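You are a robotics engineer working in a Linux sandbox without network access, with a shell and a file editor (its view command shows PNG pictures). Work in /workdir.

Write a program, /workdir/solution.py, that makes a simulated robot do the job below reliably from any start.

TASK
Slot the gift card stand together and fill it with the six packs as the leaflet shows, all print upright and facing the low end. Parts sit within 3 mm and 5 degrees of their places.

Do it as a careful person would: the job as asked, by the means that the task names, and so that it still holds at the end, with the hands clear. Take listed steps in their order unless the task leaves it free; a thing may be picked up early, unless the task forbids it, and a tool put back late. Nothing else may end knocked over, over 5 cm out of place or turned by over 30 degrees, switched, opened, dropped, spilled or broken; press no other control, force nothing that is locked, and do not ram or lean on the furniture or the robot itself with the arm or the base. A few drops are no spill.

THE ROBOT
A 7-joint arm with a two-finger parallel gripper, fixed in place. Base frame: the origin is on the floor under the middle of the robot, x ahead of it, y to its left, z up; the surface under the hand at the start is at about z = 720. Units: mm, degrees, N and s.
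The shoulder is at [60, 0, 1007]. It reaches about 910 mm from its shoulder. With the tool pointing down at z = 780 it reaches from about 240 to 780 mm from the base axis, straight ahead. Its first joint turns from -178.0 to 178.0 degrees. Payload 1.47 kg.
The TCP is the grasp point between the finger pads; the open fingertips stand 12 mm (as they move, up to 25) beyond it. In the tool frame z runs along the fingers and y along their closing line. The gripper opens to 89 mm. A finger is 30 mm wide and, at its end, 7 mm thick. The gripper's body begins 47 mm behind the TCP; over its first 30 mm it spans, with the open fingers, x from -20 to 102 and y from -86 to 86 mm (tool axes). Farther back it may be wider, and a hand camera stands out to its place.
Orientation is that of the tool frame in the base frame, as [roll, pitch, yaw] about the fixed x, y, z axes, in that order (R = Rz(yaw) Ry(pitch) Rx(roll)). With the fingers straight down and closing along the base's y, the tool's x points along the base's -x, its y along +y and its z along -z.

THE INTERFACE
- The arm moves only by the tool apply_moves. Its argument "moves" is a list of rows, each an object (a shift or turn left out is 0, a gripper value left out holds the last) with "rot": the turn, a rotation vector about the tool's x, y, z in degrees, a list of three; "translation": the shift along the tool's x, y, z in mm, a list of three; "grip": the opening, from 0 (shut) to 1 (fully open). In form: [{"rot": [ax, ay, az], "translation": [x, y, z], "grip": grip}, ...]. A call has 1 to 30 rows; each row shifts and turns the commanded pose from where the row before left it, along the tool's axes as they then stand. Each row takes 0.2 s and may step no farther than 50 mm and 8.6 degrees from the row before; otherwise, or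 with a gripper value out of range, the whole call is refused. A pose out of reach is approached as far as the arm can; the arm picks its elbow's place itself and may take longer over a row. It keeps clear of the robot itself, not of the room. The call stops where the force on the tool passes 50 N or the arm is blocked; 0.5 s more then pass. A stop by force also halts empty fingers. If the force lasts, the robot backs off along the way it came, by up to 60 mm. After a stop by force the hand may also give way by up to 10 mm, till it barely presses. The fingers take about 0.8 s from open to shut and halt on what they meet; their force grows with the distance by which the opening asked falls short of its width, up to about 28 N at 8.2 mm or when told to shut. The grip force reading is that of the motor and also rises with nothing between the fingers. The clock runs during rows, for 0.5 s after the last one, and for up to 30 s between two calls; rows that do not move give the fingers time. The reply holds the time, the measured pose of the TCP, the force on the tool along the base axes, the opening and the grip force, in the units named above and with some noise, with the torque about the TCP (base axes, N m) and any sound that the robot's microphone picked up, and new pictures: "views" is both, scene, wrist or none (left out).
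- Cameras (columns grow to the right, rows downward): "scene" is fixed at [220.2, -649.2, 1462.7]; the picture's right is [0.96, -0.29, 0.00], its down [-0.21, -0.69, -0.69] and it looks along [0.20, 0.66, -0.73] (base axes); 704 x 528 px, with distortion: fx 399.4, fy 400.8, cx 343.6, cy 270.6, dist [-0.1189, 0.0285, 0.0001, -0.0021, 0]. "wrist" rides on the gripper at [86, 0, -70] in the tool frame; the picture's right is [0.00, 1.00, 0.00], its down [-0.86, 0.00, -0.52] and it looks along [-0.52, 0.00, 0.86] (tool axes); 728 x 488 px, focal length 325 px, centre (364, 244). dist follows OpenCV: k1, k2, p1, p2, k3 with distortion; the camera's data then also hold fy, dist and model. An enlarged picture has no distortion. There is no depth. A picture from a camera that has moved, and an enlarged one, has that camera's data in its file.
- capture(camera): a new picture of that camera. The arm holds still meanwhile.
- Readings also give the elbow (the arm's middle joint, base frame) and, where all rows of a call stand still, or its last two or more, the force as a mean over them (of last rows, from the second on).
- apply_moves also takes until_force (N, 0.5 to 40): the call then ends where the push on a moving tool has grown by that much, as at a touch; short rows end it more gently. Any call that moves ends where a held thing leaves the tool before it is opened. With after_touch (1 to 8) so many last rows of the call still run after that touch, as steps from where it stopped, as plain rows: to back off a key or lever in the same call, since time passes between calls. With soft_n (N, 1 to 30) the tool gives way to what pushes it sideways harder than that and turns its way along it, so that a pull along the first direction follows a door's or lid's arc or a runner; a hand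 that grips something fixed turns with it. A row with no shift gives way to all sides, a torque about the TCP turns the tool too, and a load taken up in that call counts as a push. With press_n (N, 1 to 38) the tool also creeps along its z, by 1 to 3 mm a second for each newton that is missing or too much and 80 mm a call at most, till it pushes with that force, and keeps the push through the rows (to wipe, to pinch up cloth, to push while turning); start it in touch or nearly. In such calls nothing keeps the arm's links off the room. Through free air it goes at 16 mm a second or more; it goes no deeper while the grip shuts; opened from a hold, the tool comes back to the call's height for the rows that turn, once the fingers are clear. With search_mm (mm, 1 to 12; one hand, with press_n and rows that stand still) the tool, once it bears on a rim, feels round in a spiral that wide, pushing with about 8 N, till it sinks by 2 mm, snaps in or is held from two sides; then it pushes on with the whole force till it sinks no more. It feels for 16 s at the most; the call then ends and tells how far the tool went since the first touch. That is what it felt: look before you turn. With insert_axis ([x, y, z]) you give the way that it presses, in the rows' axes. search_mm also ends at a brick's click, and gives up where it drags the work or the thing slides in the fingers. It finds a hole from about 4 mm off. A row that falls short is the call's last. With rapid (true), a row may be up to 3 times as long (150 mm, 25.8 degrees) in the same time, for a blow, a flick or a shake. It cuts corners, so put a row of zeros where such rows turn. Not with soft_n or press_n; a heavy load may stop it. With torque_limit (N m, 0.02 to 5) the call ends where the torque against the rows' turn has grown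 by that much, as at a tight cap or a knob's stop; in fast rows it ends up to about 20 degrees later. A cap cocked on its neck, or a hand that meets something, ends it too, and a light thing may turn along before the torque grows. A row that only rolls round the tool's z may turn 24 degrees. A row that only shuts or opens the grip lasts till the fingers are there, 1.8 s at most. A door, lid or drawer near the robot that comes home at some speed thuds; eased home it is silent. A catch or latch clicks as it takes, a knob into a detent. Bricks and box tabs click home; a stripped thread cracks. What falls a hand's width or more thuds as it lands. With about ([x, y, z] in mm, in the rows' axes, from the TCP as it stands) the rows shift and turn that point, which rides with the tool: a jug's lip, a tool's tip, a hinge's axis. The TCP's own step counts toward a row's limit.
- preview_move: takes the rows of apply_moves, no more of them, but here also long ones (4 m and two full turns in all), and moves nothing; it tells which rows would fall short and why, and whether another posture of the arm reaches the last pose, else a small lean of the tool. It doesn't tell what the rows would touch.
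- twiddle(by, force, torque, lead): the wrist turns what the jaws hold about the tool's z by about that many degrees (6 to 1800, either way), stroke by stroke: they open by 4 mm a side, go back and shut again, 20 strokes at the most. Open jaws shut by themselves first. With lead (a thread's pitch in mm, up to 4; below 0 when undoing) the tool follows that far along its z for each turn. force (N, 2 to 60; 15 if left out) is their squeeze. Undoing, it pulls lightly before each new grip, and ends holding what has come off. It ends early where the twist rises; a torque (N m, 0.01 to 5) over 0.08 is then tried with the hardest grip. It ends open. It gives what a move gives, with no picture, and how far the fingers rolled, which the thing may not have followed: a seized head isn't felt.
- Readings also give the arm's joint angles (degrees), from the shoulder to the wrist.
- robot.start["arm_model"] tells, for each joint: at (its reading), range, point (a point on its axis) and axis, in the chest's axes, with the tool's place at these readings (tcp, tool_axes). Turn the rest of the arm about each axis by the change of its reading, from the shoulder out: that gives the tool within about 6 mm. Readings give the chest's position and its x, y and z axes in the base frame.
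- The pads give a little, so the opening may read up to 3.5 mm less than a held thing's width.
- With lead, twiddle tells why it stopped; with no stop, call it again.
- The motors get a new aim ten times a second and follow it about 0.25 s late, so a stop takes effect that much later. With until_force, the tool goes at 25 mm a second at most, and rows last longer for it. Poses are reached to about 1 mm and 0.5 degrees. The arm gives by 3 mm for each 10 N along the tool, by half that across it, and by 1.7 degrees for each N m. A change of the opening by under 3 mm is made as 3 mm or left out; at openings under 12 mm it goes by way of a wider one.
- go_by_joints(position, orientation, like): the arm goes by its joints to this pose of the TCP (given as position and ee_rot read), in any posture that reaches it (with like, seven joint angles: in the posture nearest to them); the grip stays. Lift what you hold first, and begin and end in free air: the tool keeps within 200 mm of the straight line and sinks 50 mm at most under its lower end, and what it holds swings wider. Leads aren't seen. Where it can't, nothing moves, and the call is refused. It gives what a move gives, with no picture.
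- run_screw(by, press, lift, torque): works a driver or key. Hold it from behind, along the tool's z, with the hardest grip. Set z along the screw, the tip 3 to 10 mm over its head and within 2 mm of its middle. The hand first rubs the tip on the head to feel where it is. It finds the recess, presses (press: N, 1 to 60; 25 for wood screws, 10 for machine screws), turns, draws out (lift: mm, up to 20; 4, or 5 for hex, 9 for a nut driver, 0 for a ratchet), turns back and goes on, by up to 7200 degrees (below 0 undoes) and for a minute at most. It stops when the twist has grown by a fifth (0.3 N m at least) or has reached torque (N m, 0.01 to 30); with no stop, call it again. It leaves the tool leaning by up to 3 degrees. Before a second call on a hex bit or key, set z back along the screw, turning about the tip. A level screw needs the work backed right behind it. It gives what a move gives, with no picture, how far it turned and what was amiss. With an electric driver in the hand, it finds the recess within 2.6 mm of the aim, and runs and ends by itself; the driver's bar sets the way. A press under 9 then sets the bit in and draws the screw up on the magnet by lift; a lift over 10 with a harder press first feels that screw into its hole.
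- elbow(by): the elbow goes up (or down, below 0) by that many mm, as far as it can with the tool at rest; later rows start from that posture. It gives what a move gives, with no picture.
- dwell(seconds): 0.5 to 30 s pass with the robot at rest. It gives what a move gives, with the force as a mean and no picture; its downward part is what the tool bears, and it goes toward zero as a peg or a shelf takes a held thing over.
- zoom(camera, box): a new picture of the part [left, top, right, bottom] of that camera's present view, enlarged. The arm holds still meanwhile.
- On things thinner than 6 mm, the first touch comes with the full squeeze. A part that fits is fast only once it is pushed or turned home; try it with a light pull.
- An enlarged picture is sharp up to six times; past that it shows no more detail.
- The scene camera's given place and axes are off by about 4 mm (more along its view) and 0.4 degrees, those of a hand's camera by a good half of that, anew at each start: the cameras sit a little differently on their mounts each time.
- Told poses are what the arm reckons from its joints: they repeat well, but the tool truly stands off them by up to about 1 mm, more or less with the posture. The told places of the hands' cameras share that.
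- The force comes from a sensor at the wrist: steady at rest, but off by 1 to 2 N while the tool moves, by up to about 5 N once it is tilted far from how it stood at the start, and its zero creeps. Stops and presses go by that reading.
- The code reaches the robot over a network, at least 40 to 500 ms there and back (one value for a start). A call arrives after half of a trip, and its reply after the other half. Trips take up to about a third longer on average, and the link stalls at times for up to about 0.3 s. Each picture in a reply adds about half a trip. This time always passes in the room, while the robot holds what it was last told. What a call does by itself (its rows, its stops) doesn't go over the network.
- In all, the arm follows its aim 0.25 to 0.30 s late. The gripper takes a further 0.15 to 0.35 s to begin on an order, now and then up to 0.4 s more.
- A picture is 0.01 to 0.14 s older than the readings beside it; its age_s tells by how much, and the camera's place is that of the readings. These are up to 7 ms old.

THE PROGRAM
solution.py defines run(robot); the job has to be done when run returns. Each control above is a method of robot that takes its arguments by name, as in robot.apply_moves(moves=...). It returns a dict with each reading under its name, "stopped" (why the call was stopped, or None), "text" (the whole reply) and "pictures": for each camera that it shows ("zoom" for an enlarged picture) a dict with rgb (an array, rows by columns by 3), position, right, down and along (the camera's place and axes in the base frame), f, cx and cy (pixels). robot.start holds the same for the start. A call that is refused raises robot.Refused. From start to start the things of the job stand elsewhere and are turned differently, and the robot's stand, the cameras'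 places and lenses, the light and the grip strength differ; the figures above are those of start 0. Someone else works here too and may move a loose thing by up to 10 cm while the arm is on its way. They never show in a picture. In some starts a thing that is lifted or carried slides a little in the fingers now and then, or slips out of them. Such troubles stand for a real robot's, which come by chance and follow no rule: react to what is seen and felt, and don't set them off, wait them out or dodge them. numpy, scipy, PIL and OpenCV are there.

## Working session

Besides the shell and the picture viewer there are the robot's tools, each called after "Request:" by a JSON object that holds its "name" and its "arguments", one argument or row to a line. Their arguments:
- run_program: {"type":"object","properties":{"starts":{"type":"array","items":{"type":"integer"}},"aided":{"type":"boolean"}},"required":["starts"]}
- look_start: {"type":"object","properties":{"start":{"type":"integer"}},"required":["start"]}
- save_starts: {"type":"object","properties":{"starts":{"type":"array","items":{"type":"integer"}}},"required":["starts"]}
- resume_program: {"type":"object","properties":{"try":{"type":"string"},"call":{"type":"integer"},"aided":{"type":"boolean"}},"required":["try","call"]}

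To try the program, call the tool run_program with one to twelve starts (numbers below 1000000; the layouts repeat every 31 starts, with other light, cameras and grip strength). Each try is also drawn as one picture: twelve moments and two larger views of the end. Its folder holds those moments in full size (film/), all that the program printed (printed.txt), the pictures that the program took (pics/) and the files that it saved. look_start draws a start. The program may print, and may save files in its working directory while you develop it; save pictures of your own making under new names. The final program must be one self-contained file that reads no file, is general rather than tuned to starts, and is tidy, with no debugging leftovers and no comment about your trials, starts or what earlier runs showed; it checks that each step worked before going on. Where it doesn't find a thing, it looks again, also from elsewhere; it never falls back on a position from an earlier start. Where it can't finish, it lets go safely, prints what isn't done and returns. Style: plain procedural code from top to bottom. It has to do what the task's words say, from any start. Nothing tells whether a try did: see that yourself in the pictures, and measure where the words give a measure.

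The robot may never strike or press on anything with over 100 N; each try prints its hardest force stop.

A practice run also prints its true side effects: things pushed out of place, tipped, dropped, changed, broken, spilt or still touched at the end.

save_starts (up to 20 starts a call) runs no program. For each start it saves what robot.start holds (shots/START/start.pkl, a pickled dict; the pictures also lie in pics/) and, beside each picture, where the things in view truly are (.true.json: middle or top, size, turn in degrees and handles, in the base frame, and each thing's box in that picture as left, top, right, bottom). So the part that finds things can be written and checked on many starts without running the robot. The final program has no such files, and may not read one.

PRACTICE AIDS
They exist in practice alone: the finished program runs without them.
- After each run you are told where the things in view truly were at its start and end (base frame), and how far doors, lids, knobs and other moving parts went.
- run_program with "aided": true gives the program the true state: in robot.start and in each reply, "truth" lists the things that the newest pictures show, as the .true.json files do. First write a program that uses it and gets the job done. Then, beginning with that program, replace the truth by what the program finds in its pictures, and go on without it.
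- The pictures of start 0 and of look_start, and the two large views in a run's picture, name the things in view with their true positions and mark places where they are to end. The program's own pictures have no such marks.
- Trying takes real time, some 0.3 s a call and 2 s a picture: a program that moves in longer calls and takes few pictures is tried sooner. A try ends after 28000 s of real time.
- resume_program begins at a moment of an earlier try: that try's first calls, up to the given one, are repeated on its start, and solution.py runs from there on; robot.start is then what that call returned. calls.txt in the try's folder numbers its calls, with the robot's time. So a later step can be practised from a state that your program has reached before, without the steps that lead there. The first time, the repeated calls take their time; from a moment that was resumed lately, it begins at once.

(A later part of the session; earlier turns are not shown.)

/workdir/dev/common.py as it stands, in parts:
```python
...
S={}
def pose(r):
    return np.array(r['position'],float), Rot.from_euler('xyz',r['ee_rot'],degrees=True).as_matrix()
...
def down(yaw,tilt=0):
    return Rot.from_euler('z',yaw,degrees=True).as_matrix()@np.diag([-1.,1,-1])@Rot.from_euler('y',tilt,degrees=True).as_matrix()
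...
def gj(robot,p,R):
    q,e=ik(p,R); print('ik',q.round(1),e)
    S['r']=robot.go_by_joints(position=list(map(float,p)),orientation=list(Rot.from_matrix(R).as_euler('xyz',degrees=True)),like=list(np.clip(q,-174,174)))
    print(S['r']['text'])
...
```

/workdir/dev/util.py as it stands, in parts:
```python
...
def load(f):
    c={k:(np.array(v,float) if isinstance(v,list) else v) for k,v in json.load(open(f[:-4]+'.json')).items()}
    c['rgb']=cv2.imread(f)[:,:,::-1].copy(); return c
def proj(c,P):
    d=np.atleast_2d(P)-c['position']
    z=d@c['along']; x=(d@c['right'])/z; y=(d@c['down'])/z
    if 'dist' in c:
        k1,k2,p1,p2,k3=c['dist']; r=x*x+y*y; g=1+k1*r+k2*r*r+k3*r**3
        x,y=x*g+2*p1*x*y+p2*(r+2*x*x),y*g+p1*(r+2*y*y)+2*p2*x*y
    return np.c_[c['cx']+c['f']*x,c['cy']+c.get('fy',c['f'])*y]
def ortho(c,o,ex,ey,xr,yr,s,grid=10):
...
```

View /workdir/dev/a.png

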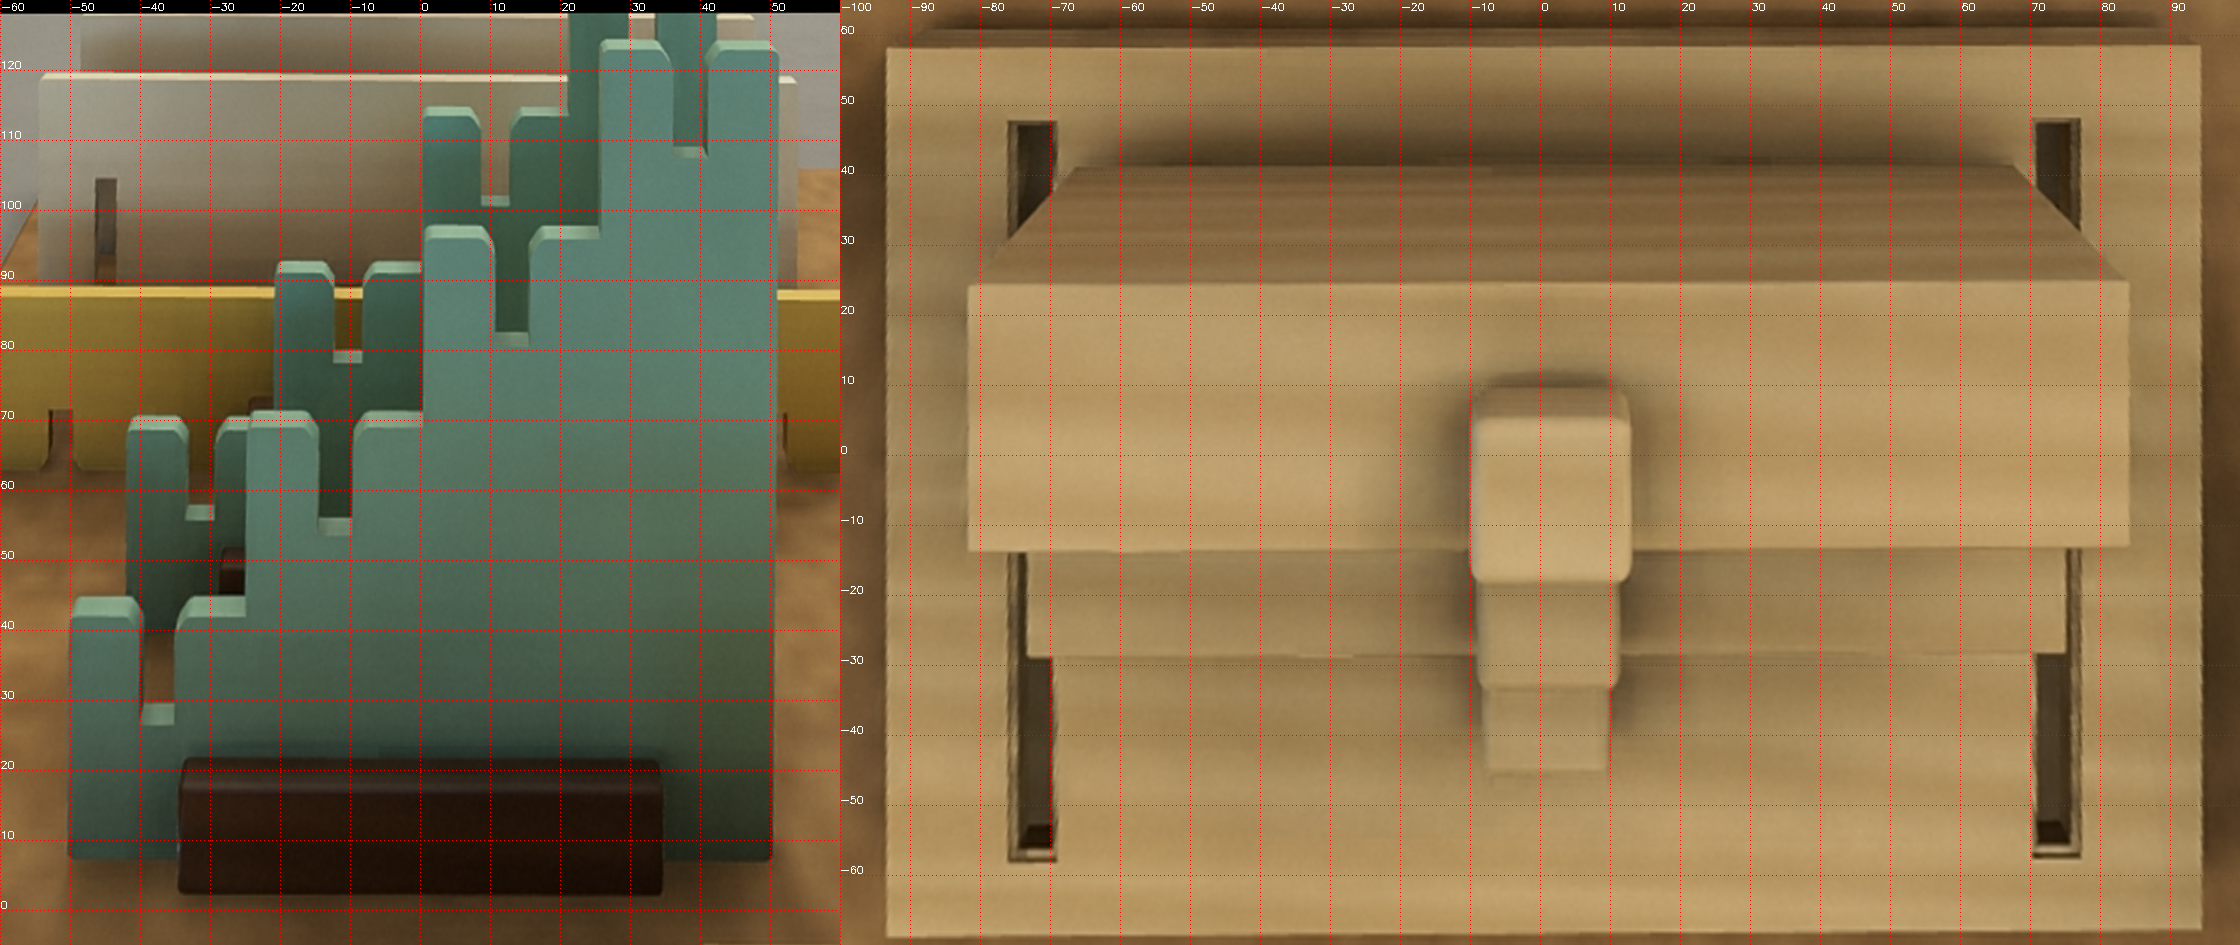

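```bash
cd /workdir/dev; cat > efit.py <<'E'
from util import *
from scipy.optimize import least_squares
from scipy.ndimage import map_coordinates
def fix(c,m):
    A=np.c_[c['right'],c['down'],c['along']]
    B=A@Rot.from_rotvec(np.radians(m[3:6])).as_matrix()
    d=dict(c); d['position']=c['position']+A@m[:3]; d['right'],d['down'],d['along']=B.T
    if len(m)>6: d['f']=c['f']*(1+m[6]/100)
    return d
def hidden(eye,P,boxes,shr=0.3):
    h=np.zeros(len(P),bool); d=eye-P
    d=np.where(abs(d)<1e-9,1e-9,d)
    for lo,hi in boxes:
        t0=(np.array(lo)+shr-P)/d;t1=(np.array(hi)-shr-P)/d
        a=np.minimum(t0,t1).max(1);b=np.maximum(t0,t1).min(1)
        h|=(a<b)&(b>0)&(a<1)
    return h
def boxedges(lo,hi,bottom=False):
    E=[]
    for z in ([lo[2],hi[2]] if bottom else [hi[2]]):
        for y in (lo[1],hi[1]): E.append(([lo[0],y,z],[hi[0],y,z]))
        for x in (lo[0],hi[0]): E.append(([x,lo[1],z],[x,hi[1],z]))
    for x in (lo[0],hi[0]):
        for y in (lo[1],hi[1]): E.append(([x,y,lo[2]],[x,y,hi[2]]))
    return E
def search(c,P,Q,R):
    if 'L' not in c: c['L']=cv2.GaussianBlur(np.log(c['rgb'].astype(np.float32)+12),(0,0),0.7)
    p=proj(c,P);t=proj(c,Q)-p;t/=np.linalg.norm(t,axis=1)[:,None]+1e-9;n=np.c_[-t[:,1],t[:,0]]
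    s=np.arange(-R-1,R+1.01,0.5)
    prof=0
    for a in (-2,0,2):
        xy=(p[:,None]+n[:,None]*s[None,:,None]+a*t[:,None]-0.5).astype(np.float32)
        prof=prof+cv2.remap(c['L'],xy[...,0],xy[...,1],cv2.INTER_LINEAR,borderMode=cv2.BORDER_REPLICATE)/3
    g=np.linalg.norm(prof[:,2:]-prof[:,:-2],axis=2); s=s[1:-1]
    pk=(g[:,1:-1]>=g[:,2:])&(g[:,1:-1]>=g[:,:-2])
    sc=np.where(pk,np.sqrt(g[:,1:-1])*np.exp(-0.5*(s[1:-1]/R)**2),0)
    k=sc.argmax(1)+1;i=np.arange(len(k))
    a,b,d=g[i,k-1],g[i,k],g[i,k+1]
    off=s[k]+0.5*np.clip(0.5*(a-d)/(a-2*b+d-1e-9),-1,1)
    H,W=c['rgb'].shape[:2]
    ok=(b>0.03)&(sc.max(1)>0)&(p[:,0]>R)&(p[:,0]<W-R)&(p[:,1]>R)&(p[:,1]<H-R)
    return p+n*off[:,None],n,ok
def fit(views,model,x0,free,radii,m0=None,fitm=True,step=2.5,prior=None,verbose=True):
    names=list(free); x=dict(x0); m=np.zeros(6) if m0 is None else np.array(m0)
    for R in radii:
        E,B,o,A=model(x); E=np.array(E,float)
        idx=[];fr=[]
        for k,e in enumerate(E):
            L=np.linalg.norm(e[1]-e[0]); n=max(1,int((L-2)/step))
            idx+=[k]*n; fr+=list((1+(np.arange(n)+0.5)/n*(L-2))/L) if L>2 else [0.5]
        idx=np.array(idx);fr=np.array(fr)[:,None]
        def pts(x):
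            E,B,o,A=model(x);E=np.array(E,float)
            return E[idx,0]*(1-fr)+E[idx,1]*fr,E[idx,1]-E[idx,0],B,o,A
        L,T,B,o,A=pts(x); obs=[]
        for c in views:
            d=fix(c,m); vis=~hidden((d['position']-o)@A,L,B)
            q,n,ok=search(d,L@A.T+o,(L+T*0.01)@A.T+o,R); c['L']=d['L']
            ok&=vis; obs.append((ok,q[ok],n[ok]))
        def res(v):
            y=dict(x); y.update(zip(names,v)); mm=v[len(names):] if fitm else m
            L,T,B,o,A=pts(y); W=L@A.T+o
            r=[((proj(fix(c,mm),W[ok])-q)*n).sum(1) for c,(ok,q,n) in zip(views,obs)]
            return np.concatenate(r+[0.3*(v[:len(names)]-[x0[k] for k in names])])
        v=np.r_[[x[k] for k in names],m if fitm else []]
        s=least_squares(res,v,loss='cauchy',f_scale=max(0.6,R/6),max_nfev=12,diff_step=None,x_scale='jac')
        x.update(zip(names,s.x)); m=s.x[len(names):] if fitm else m
        if verbose: print(R,len(s.fun),np.median(abs(s.fun)).round(3),m.round(2))
    return x,m
def draw(c,model,x,m):
    E,B,o,A=model(x); d=fix(c,m); im=cv2.resize(np.ascontiguousarray(c['rgb'][:,:,::-1]),None,fx=2,fy=2,interpolation=cv2.INTER_CUBIC)
    for a,b in E:
        a=np.array(a,float);b=np.array(b,float);L=a+np.linspace(0,1,max(2,int(np.linalg.norm(b-a))))[:,None]*(b-a)
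        L=L[~hidden((d['position']-o)@A,L,B)]
        for u,v in proj(d,L@A.T+o)*2:
            if 0<u<im.shape[1]-1 and 0<v<im.shape[0]-1: im[int(v),int(u)]=(0,0,255)
    return im
E
cat > f1.py <<'E'
from efit import *
import sys
V=[load(f) for f in sorted(glob.glob('../runs/006_start0/pics/*zoom.png'))[:9]]+[load('../runs/004_start0/pics/010_zoom.png')]
def model(x):
    B=[([-x['hx'],-x['hy'],-16],[x['hx'],x['hy'],0]),([-x['sx'],x['a0'],0],[x['sx'],x['a1'],x['h1']]),([-x['sx'],x['b0'],0],[x['sx'],x['b1'],x['h2']])]
    E=boxedges(*B[0])[:4]+boxedges(*B[1])+boxedges(*B[2])
    for y,z in ((x['c0'],0),(x['c1'],x['h1']),(x['c2'],x['h2'])):
        B.append(([-x['bx'],y-x['by'],z],[x['bx'],y+x['by'],z+x['bh']])); 
        if x['blocks']: E+=boxedges(*B[-1])[:4]
    for s in (-1,1): E+=boxedges([s*x['gx']-x['gw'],x['gc']-x['gy'],0],[s*x['gx']+x['gw'],x['gc']+x['gy'],0])[:4]
    return E,B,np.array([x['x'],x['y'],x['z']]),Rot.from_euler('zyx',[x['yaw'],x['p'],x['r']],degrees=True).as_matrix()
x=dict(x=510,y=-175,z=745,yaw=-90,p=0,r=0,hx=95,hy=64,sx=68,a0=-12,a1=14,b0=15,b1=46,h1=28,h2=56,c0=-26,c1=0,c2=26,bx=9,by=9,bh=12,gx=74,gw=3.5,gy=53.5,gc=0,blocks=0)
x,m=fit(V,model,x,['x','y','z','yaw'],[25,18,12,8])
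print(x)
x['blocks']=1
x,m=fit(V,model,x,[k for k in x if k not in('blocks','hx')],[8,5,4,3,2],m0=m)
print({k:round(float(v),2) for k,v in x.items()})
cv2.imwrite('a.png',np.vstack([draw(V[i],model,x,m) for i in (0,9)]))
x,m=fit(V,model,x,[k for k in x if k not in('blocks',)],[2,2],m0=np.r_[m,0])
print({k:round(float(v),2) for k,v in x.items()})
E
python3 f1.py
```

```text
25 5165 1.741 [-2.75 -1.3  -6.35  0.16  0.36  0.28]
18 5524 1.366 [-3.07 -1.56 -5.98  0.26  0.4   0.29]
12 5654 1.241 [-3.4  -1.36 -6.15  0.3   0.48  0.19]
8 5664 1.106 [-3.73 -1.28 -6.1   0.32  0.56  0.08]
{'x': np.float64(510.21992254278894), 'y': np.float64(-175.12717589442192), 'z': np.float64(745.7007239529281), 'yaw': np.float64(-89.71387999386343), 'p': 0, 'r': 0, 'hx': 95, 'hy': 64, 'sx': 68, 'a0': -12, 'a1': 14, 'b0': 15, 'b1': 46, 'h1': 28, 'h2': 56, 'c0': -26, 'c1': 0, 'c2': 26, 'bx': 9, 'by': 9, 'bh': 12, 'gx': 74, 'gw': 3.5, 'gy': 53.5, 'gc': 0, 'blocks': 0}
8 6349 0.417 [-3.03 -1.83 -6.02  0.2   0.4   0.27]
5 6314 0.387 [-2.96 -1.88 -6.03  0.19  0.38  0.3 ]
4 6332 0.376 [-2.94 -1.88 -6.04  0.19  0.38  0.3 ]
3 6380 0.361 [-2.99 -1.91 -6.07  0.18  0.39  0.27]
2 6396 0.352 [-3.08 -1.9  -6.05  0.19  0.41  0.25]
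{'x': 509.51, 'y': -175.11, 'z': 745.81, 'yaw': -89.94, 'p': -0.14, 'r': -0.08, 'hx': 95.0, 'hy': 64.03, 'sx': 67.75, 'a0': -10.22, 'a1': 15.43, 'b0': 15.79, 'b1': 46.97, 'h1': 27.71, 'h2': 55.63, 'c0': -26.13, 'c1': -0.19, 'c2': 26.14, 'bx': 8.85, 'by': 9.12, 'bh': 11.07, 'gx': 74.33, 'gw': 3.14, 'gy': 52.71, 'gc': 0.77, 'blocks': 1.0}
2 6395 0.334 [-3.06 -2.28 -4.29  0.21  0.41  0.25  0.77]
2 6305 0.339 [-3.06 -2.28 -4.21  0.22  0.41  0.24  0.78]
{'x': 509.52, 'y': -175.1, 'z': 745.95, 'yaw': -89.93, 'p': -0.12, 'r': -0.08, 'hx': 93.67, 'hy': 63.15, 'sx': 66.87, 'a0': -10.08, 'a1': 15.2, 'b0': 15.55, 'b1': 46.33, 'h1': 27.41, 'h2': 54.94, 'c0': -25.77, 'c1': -0.22, 'c2': 25.76, 'bx': 8.73, 'by': 9.0, 'bh': 10.99, 'gx': 73.3, 'gw': 3.11, 'gy': 52.03, 'gc': 0.78, 'blocks': 1.0}
```

View /workdir/dev/a.png

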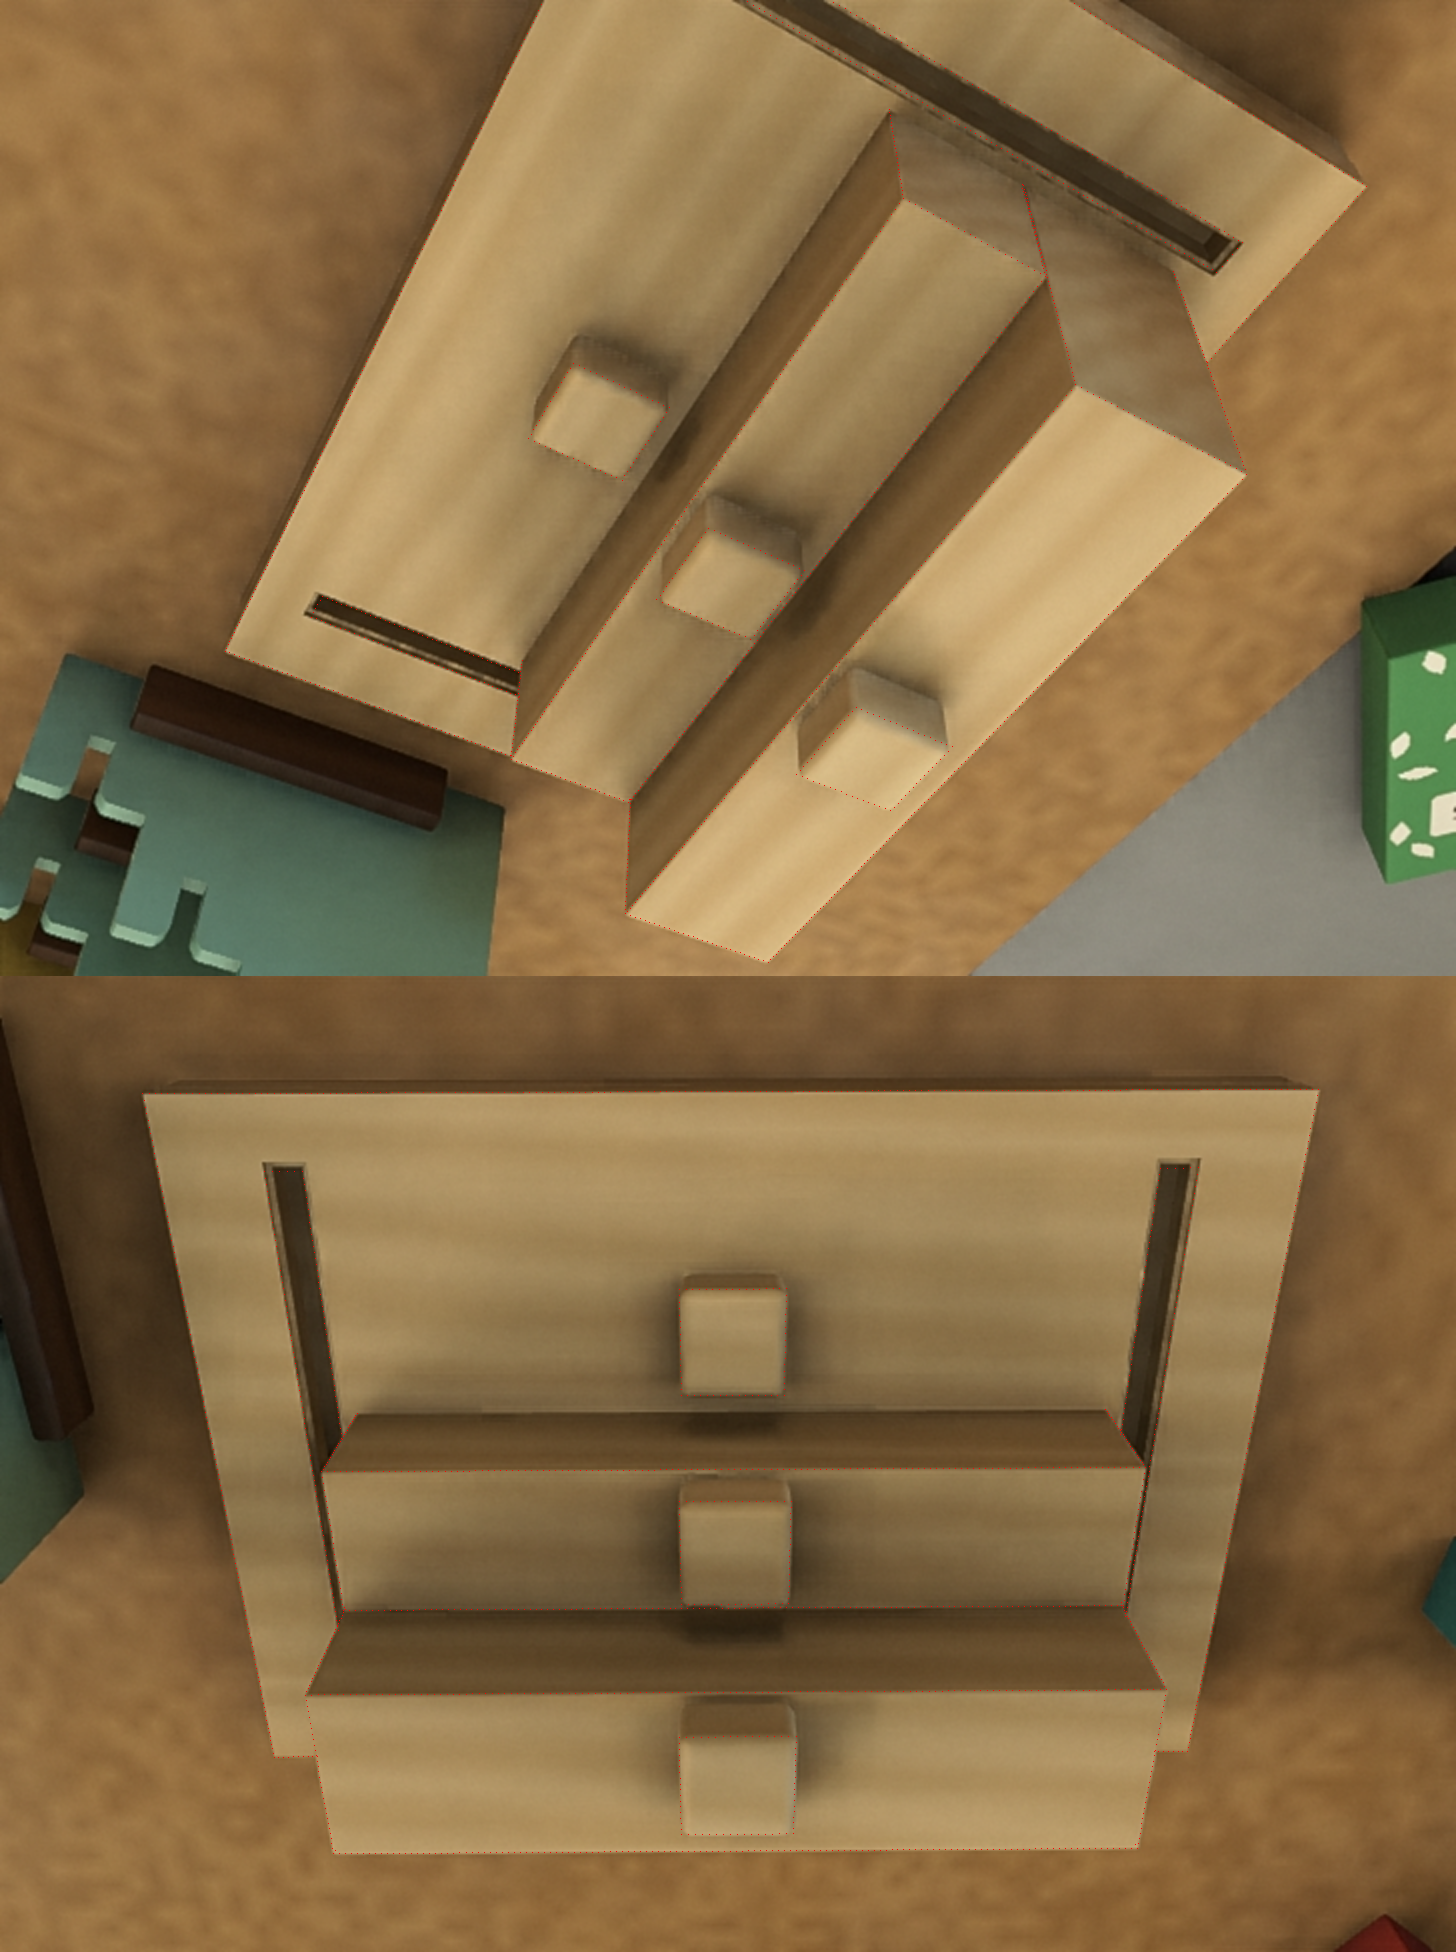

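```bash
cd /workdir/dev; cat > f2.py <<'E'
from efit import *
m=np.array([-3.08,-1.9,-6.05,0.19,0.41,0.25])
P='../runs/006_start0/pics/'
a=ortho(fix(load(P+'041_zoom.png'),m),[470,-303,729],[1,0,0],[0,0,1],(-60,60),(-5,130),7)
b=ortho(fix(load(P+'055_zoom.png'),m),[470,-441,729],[1,0,0],[0,0,1],(-100,100),(-5,70),6)
c=ortho(fix(load(P+'041_zoom.png'),m),[470,-395,729],[1,0,0],[0,0,1],(-100,100),(-5,42),6)
d=ortho(fix(load(P+'058_zoom.png'),m),[470,-533,729],[1,0,0],[0,0,1],(-100,100),(-5,50),6)
r=np.vstack([b,c,d]); a=np.vstack([a,np.zeros((r.shape[0]-a.shape[0],a.shape[1],3),np.uint8)])
cv2.imwrite('a.png',np.hstack([a,r]))
a=ortho(fix(load('../runs/004_start0/pics/000_wrist.png'),m),[510,-175,737],[0,-1,0],[1,0,0],(-400,100),(-170,170),3.5,20)
b=ortho(fix(load(P+'051_zoom.png'),m),[510,-175,745],[0,-1,0],[1,0,0],(150,300),(-140,50),5,10)
r=np.zeros((max(a.shape[0],b.shape[0]),a.shape[1]+b.shape[1],3),np.uint8); r[:a.shape[0],:a.shape[1]]=a; r[:b.shape[0],a.shape[1]:]=b
cv2.imwrite('b.png',r)
E
python3 f2.py
```

```text
(no output)
```

View /workdir/dev/a.png

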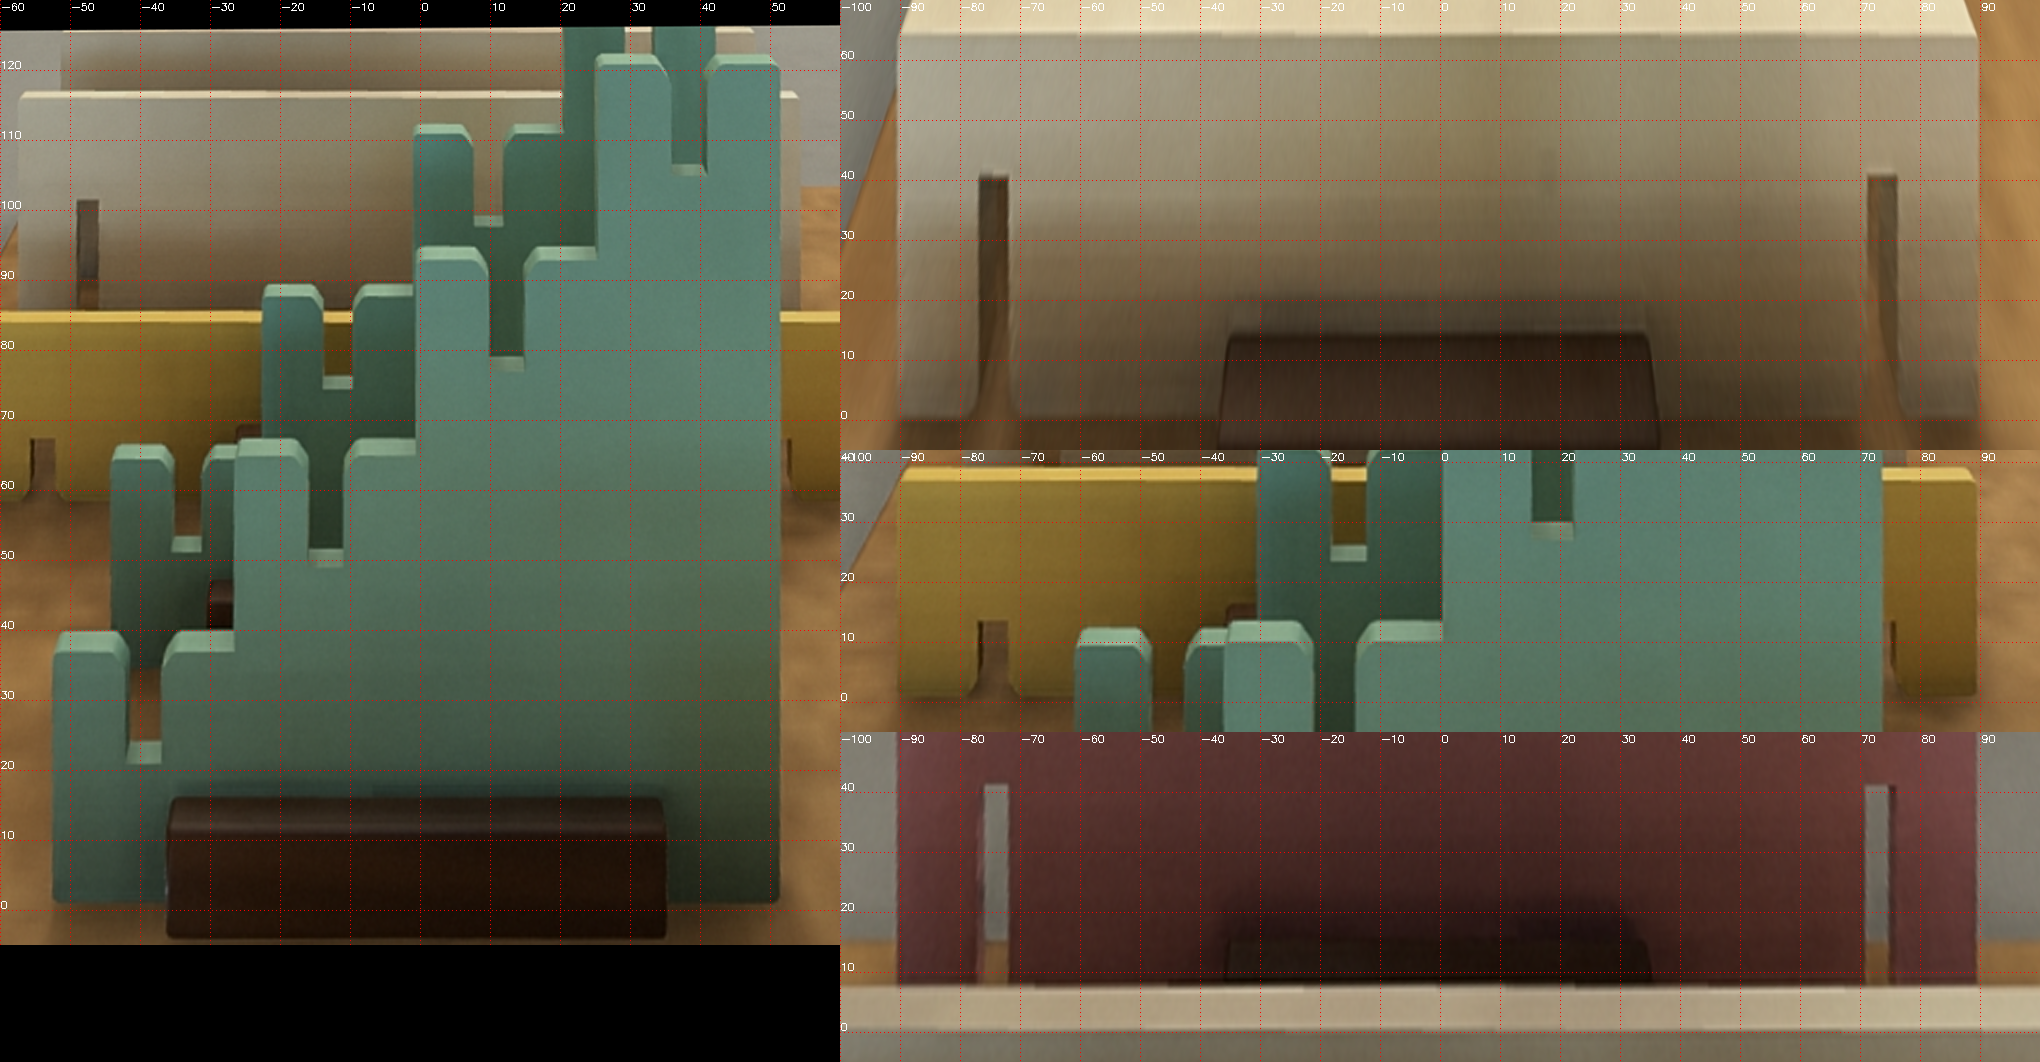

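View /workdir/dev/b.png

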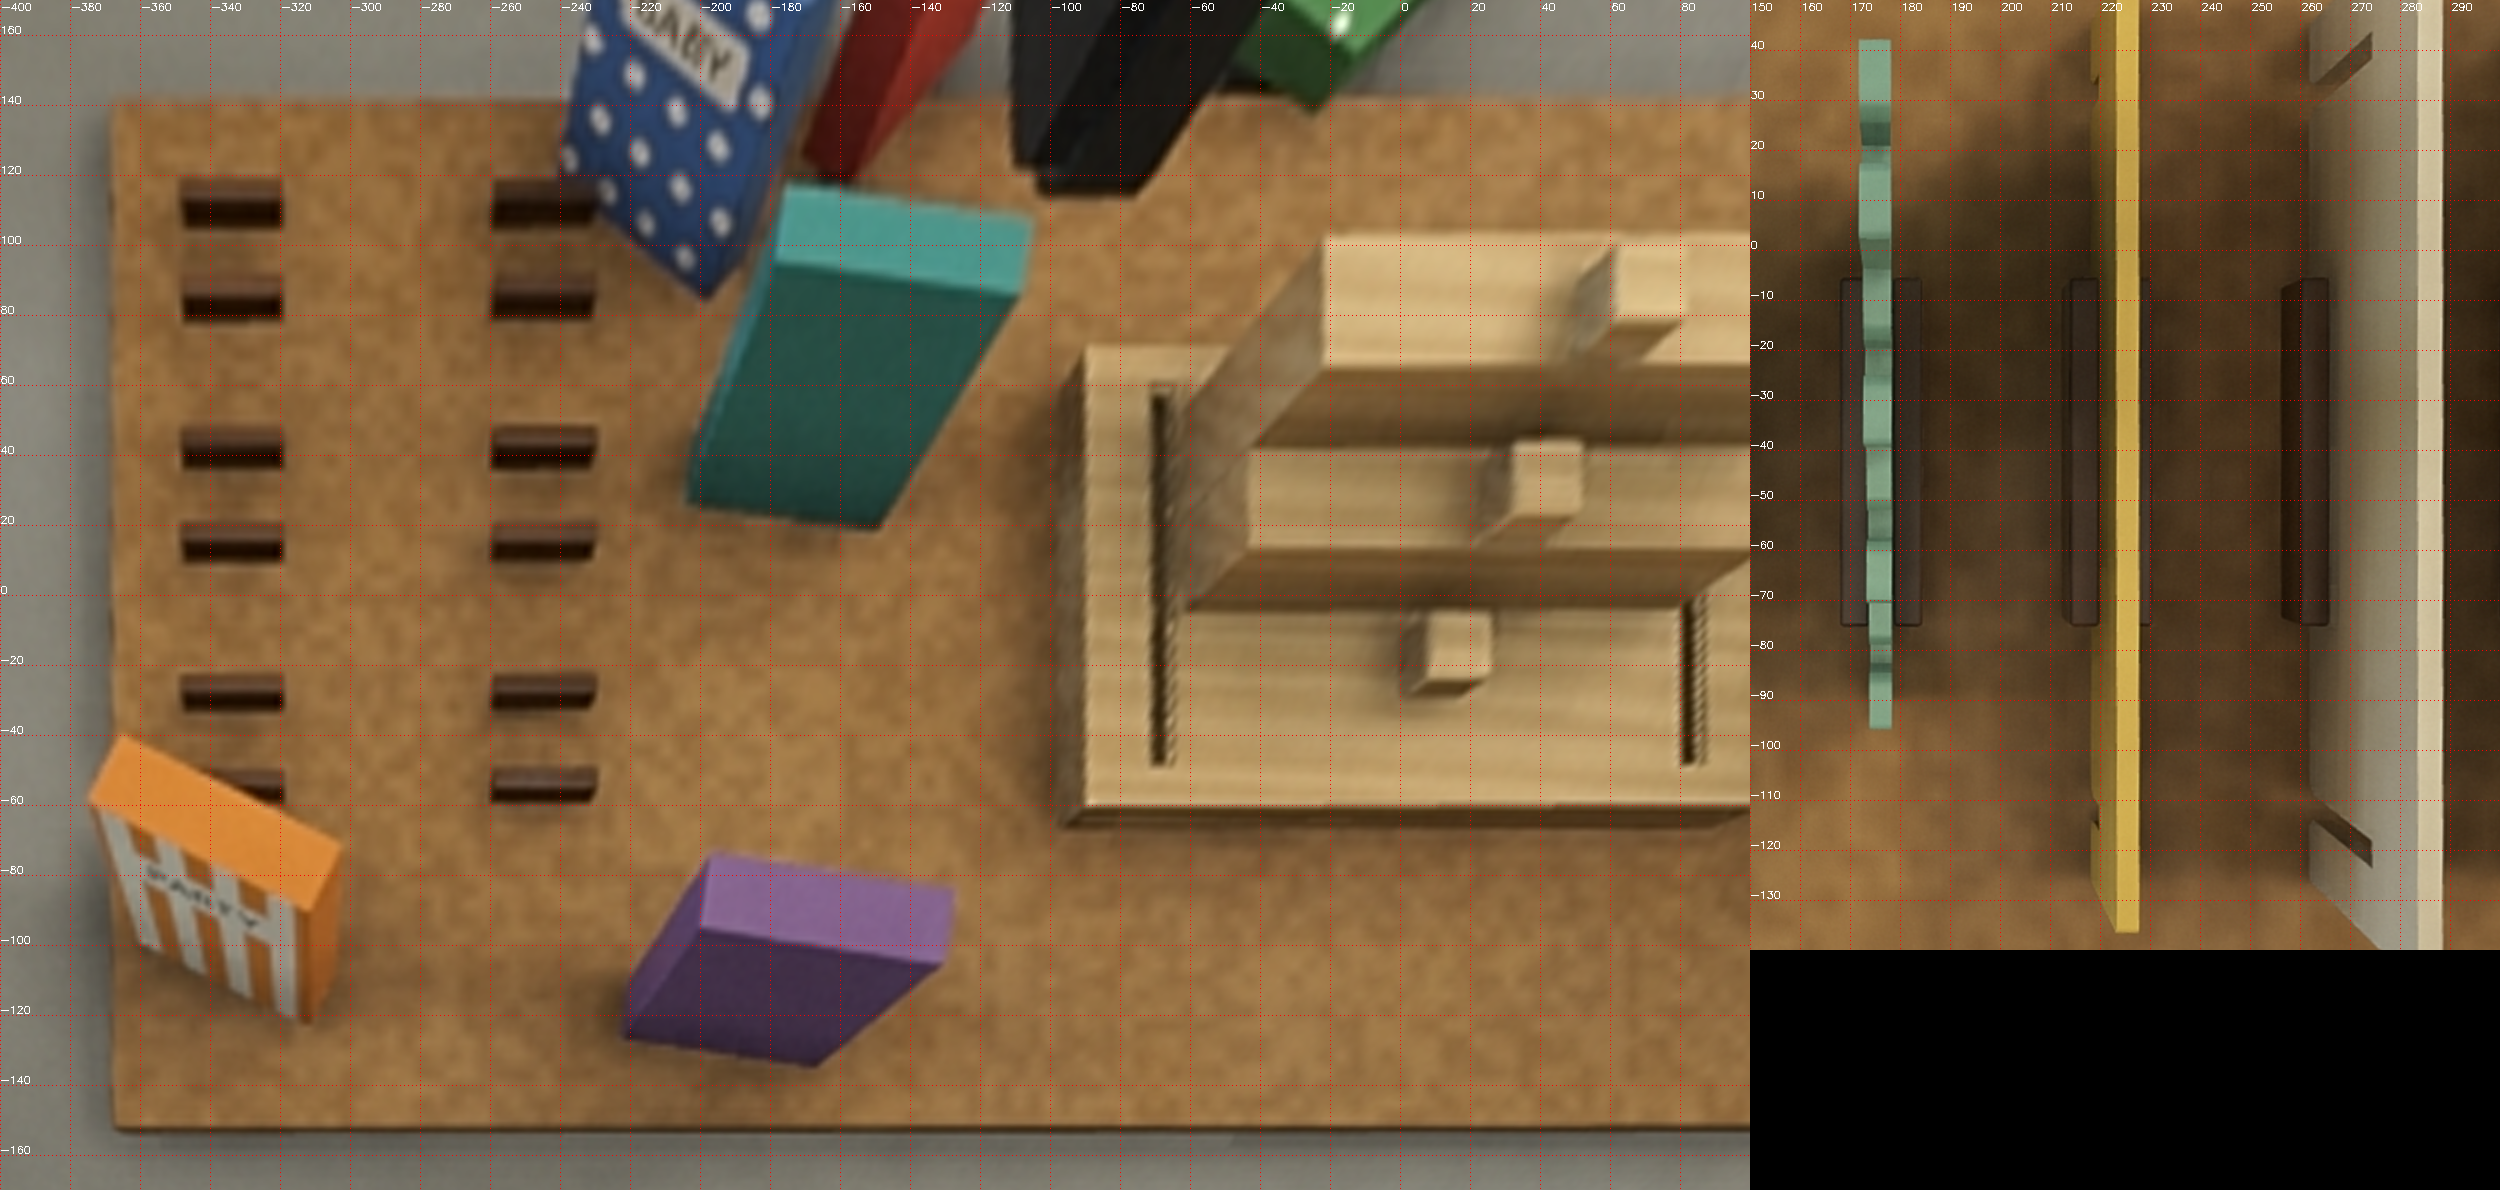

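```bash
cd /workdir; cat >> dev/common.py <<'E'
def short(r):
    return f"t {r['t']} p {r['position']} r {r['ee_rot']} F {r.get('mean force',r['contact_force'])} T {r['ft_torque']} w {r['grip_width']} g {r['gripper_force']} stop {r['stopped']} | "+' | '.join(l for l in r['text'].split('\n') if not l.startswith(('t:','position','ee_rot','contact','mean f','ft_','grip','joint','elbow','chest')))
def err(p,R):
    p0,R0=pose(S['r']); return (p-p0).round(2),np.degrees(Rot.from_matrix(R@R0.T).as_rotvec()).round(2)
def mv(robot,p,R,grip=None,step=45,rest=2,**kw):
    p=np.array(p,float)
    p0,R0=pose(S['r'])
    rv=Rot.from_matrix(R0.T@R).as_rotvec()
    n=int(max(1,np.ceil(np.linalg.norm(p-p0)/step),np.ceil(np.degrees(np.linalg.norm(rv))/8)))
    rows=[];Rc=R0
    for i in range(n):
        rows.append({'rot':list(np.degrees(rv)/n),'translation':list(Rc.T@(p-p0)/n)})
        if grip is not None: rows[-1]['grip']=grip
        Rc=Rc@Rot.from_rotvec(rv/n).as_matrix()
    rows+=[{}]*rest
    for i in range(0,len(rows),30):
        S['r']=robot.apply_moves(moves=rows[i:i+30],**kw)
        if S['r']['stopped']: break
    print(short(S['r']),'err',*err(p,R))
def grip(robot,w):
    S['r']=robot.apply_moves(moves=[{'grip':w/89},{},{}]); print('grip',w,short(S['r']))
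def truth(r,name):
    for t in r.get('truth',[]):
        if name in t['name']: print('    ',t['name'],t['centre'],t['yaw'],t['tilt'])
def shot(robot,*boxes):
    r=robot.capture(camera='wrist')
    for b in boxes: robot.zoom(camera='wrist',box=b)
    return r
E
cp dev/common.py solution.py; cat >> solution.py <<'E'
def run(robot):
    S['r']=robot.start; S['arm']=robot.start['arm_model']
    R=down(0)
    gj(robot,[480,-250,1000],R)
    grip(robot,30)
    p=np.array([500,-305,900.])
    for i in range(4): mv(robot,p,R)
    for i in range(2):
        S['r']=robot.apply_moves(moves=[{}]*3); print(short(S['r']))
    for i in range(5):
        S['r']=robot.apply_moves(moves=[{'translation':[0,0.2,0]},{}]); print(short(S['r']))
    shot(robot)
    p=np.array([503,-305,822.])
    for i in range(2): mv(robot,p,R)
    truth(shot(robot),'side')
    grip(robot,0)
    truth(shot(robot,[182,0,546,244],[182,244,546,488]),'side')
    robot.zoom(camera='scene',box=[370,270,490,400])
    mv(robot,p+[0,0,30],R,step=8)
    mv(robot,p+[0,0,110],R)
    q=p+[40,130+74,8]
    mv(robot,q+[0,0,100],R)
    for i in range(2): mv(robot,q+[0,0,14],R)
    truth(shot(robot,[182,0,546,244]),'side')
    for d in (8,6,4,2,0,-1,-2,-4):
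        mv(robot,q+[0,0,d],R,step=2,until_force=20)
    truth(shot(robot,[182,0,546,244]),'side')
    mv(robot,q+[0,0,0],R,step=2)
    mv(robot,q+[0,0,2],R,step=2)
    mv(robot,q+[0,0,0],R,step=2)
    grip(robot,25)
    mv(robot,q+[0,0,70],R)
    truth(shot(robot,[182,0,546,244]),'side')
E
```

```text
(no output)
```

Request:
{"name": "run_program", "arguments": {
  "starts": [0],
  "aided": true
}}

```text
start 0: the program ran to its end; ended at 62 s after 46 calls; force stops 0; side effects: none; picture: runs/007_start0/film.png
truly, at the start (base frame, mm): stepped side panel middle [470.0, -305.0, 789.0], turned -90.0 degrees; stepped side panel middle [470.0, -351.0, 789.0], turned -90.0 degrees; low front panel middle [470.0, -397.0, 747.0], turned 180.0 degrees; divider panel middle [470.0, -443.0, 761.0], turned 180.0 degrees; divider panel middle [470.0, -489.0, 761.0], turned 180.0 degrees; tall header panel middle [470.0, -535.0, 805.0], turned 180.0 degrees; gift card pack middle [659.0, -30.0, 771.0], turned 141.0 degrees; gift card pack middle [624.0, 38.0, 771.0], turned -131.0 degrees; gift card pack middle [410.0, 159.0, 771.0], turned -117.0 degrees; gift card pack middle [703.0, -162.0, 734.0], turned -134.0 degrees; gift card pack middle [390.0, 17.0, 771.0], turned 81.0 degrees; gift card pack middle [545.0, -1.0, 771.0], turned 82.0 degrees
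truly, at the end (base frame, mm): stepped side panel middle [509.0, -101.0, 797.0], turned -90.0 degrees; stepped side panel middle [470.0, -351.0, 789.0], turned -90.0 degrees; low front panel middle [470.0, -397.0, 747.0], turned -180.0 degrees; divider panel middle [470.0, -443.0, 761.0], turned -180.0 degrees; divider panel middle [470.0, -489.0, 761.0], turned -180.0 degrees; tall header panel middle [470.0, -535.0, 805.0], turned -180.0 degrees; gift card pack middle [659.0, -30.0, 771.0], turned 141.0 degrees; gift card pack middle [624.0, 38.0, 771.0], turned -131.0 degrees; gift card pack middle [410.0, 159.0, 771.0], turned -117.0 degrees; gift card pack middle [703.0, -162.0, 734.0], turned -134.0 degrees; gift card pack middle [390.0, 17.0, 771.0], turned 81.0 degrees; gift card pack middle [545.0, -1.0, 771.0], turned 82.0 degrees; stepped stand base middle [510.0, -175.0, 771.0], turned -90.0 degrees; card stand kit board middle [510.0, -175.0, 732.0], turned -90.0 degrees; card stand leaflet middle [859.0, 119.0, 853.0], turned -91.0 degrees
180.0, 0.0, 180.0] F [0.12, -0.11, 0.01] T [0.03, 0.05, 0.0] w 4.0 g 26.0 stop None |  err [-0.1 -0.3 -0.2] [ 0. -0.  0.]
     stepped side panel [509.0, -101.0, 811.0] -90.0 0
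     stepped side panel [470.0, -351.0, 789.0] -90.0 0
t 42.1 p [543.5, -101.7, 837.9] r [-180.0, 0.0, 180.0] F [0.05, -0.18, -0.06] T [0.03, -0.01, 0.0] w 4.0 g 26.3 stop None |  err [-0.5  0.7  0.1] [ 0. -0.  0.]
t 43.7 p [543.0, -100.3, 835.8] r [-180.0, 0.1, 180.0] F [0.69, -0.33, 0.22] T [0.02, -0.03, 0.01] w 4.0 g 26.0 stop None |  err [ 0.  -0.7  0.2] [0.  0.1 0. ]
t 45.1 p [542.9, -101.3, 834.9] r [-180.0, 0.1, 180.0] F [0.83, 0.09, 0.15] T [0.03, -0.05, -0.01] w 4.0 g 25.9 stop None |  err [ 0.1  0.3 -0.9] [0.  0.1 0. ]
t 46.7 p [543.0, -101.4, 831.5] r [-180.0, 0.1, 180.0] F [0.32, -0.12, -0.06] T [0.02, -0.04, 0.0] w 4.0 g 26.5 stop None |  err [0.  0.4 0.5] [0.  0.1 0. ]
t 48.0 p [543.3, -101.3, 830.4] r [-180.0, 0.0, 180.0] F [0.16, -0.11, -0.18] T [0.0, -0.02, 0.01] w 4.0 g 26.1 stop None |  err [-0.3  0.3 -0.4] [ 0. -0.  0.]
t 49.4 p [543.3, -101.2, 829.9] r [-179.9, 0.1, 180.0] F [1.11, -0.31, 2.62] T [-0.02, 0.05, 0.0] w 4.0 g 26.1 stop None |  err [-0.3  0.2 -0.9] [0.1 0.1 0. ]
t 50.9 p [543.5, -101.3, 829.9] r [-180.0, -0.1, 180.0] F [-0.26, -0.24, 5.34] T [-0.01, -0.1, 0.0] w 4.0 g 26.0 stop None |  err [-0.5  0.3 -1.9] [ 0.  -0.1  0. ]
t 52.5 p [543.5, -101.2, 829.9] r [-180.0, 0.0, 180.0] F [-2.44, -0.13, 12.12] T [0.02, 0.02, 0.0] w 4.0 g 25.8 stop None |  err [-0.5  0.2 -3.9] [ 0. -0.  0.]
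     stepped side panel [510.0, -101.0, 797.0] -90.0 0
     stepped side panel [470.0, -351.0, 789.0] -90.0 0
t 54.5 p [543.6, -101.2, 829.9] r [-180.0, 0.0, 180.0] F [-2.04, -0.24, 11.95] T [0.01, 0.01, 0.0] w 4.0 g 25.7 stop None |  err [-0.6  0.2  0.1] [ 0. -0.  0.]
t 56.1 p [543.4, -100.6, 829.9] r [-179.9, 0.1, 180.0] F [1.93, -0.92, 7.35] T [-0.02, -0.02, -0.01] w 4.0 g 26.0 stop None |  err [-0.4 -0.4  2.1] [0.1 0.1 0. ]
t 57.5 p [543.4, -100.6, 829.9] r [-179.9, 0.1, 180.0] F [1.89, -0.78, 7.32] T [-0.01, -0.01, 0.0] w 4.0 g 26.1 stop None |  err [-0.4 -0.4  0.1] [0.1 0.1 0. ]
grip 25 t 59.9 p [543.2, -100.5, 829.9] r [-179.9, 0.0, 180.0] F [0.05, -0.2, 0.31] T [0.0, 0.0, 0.0] w 24.8 g 0.0 stop None | 
t 61.5 p [540.2, -101.4, 895.0] r [179.9, -0.4, 180.0] F [-0.43, -0.22, 0.41] T [0.03, 0.0, 0.0] w 24.8 g 0.1 stop None |  err [2.8 0.4 5. ] [-0.1 -0.4  0. ]
     stepped side panel [509.0, -101.0, 797.0] -90.0 0
     stepped side panel [470.0, -351.0, 789.0] -90.0 0
```

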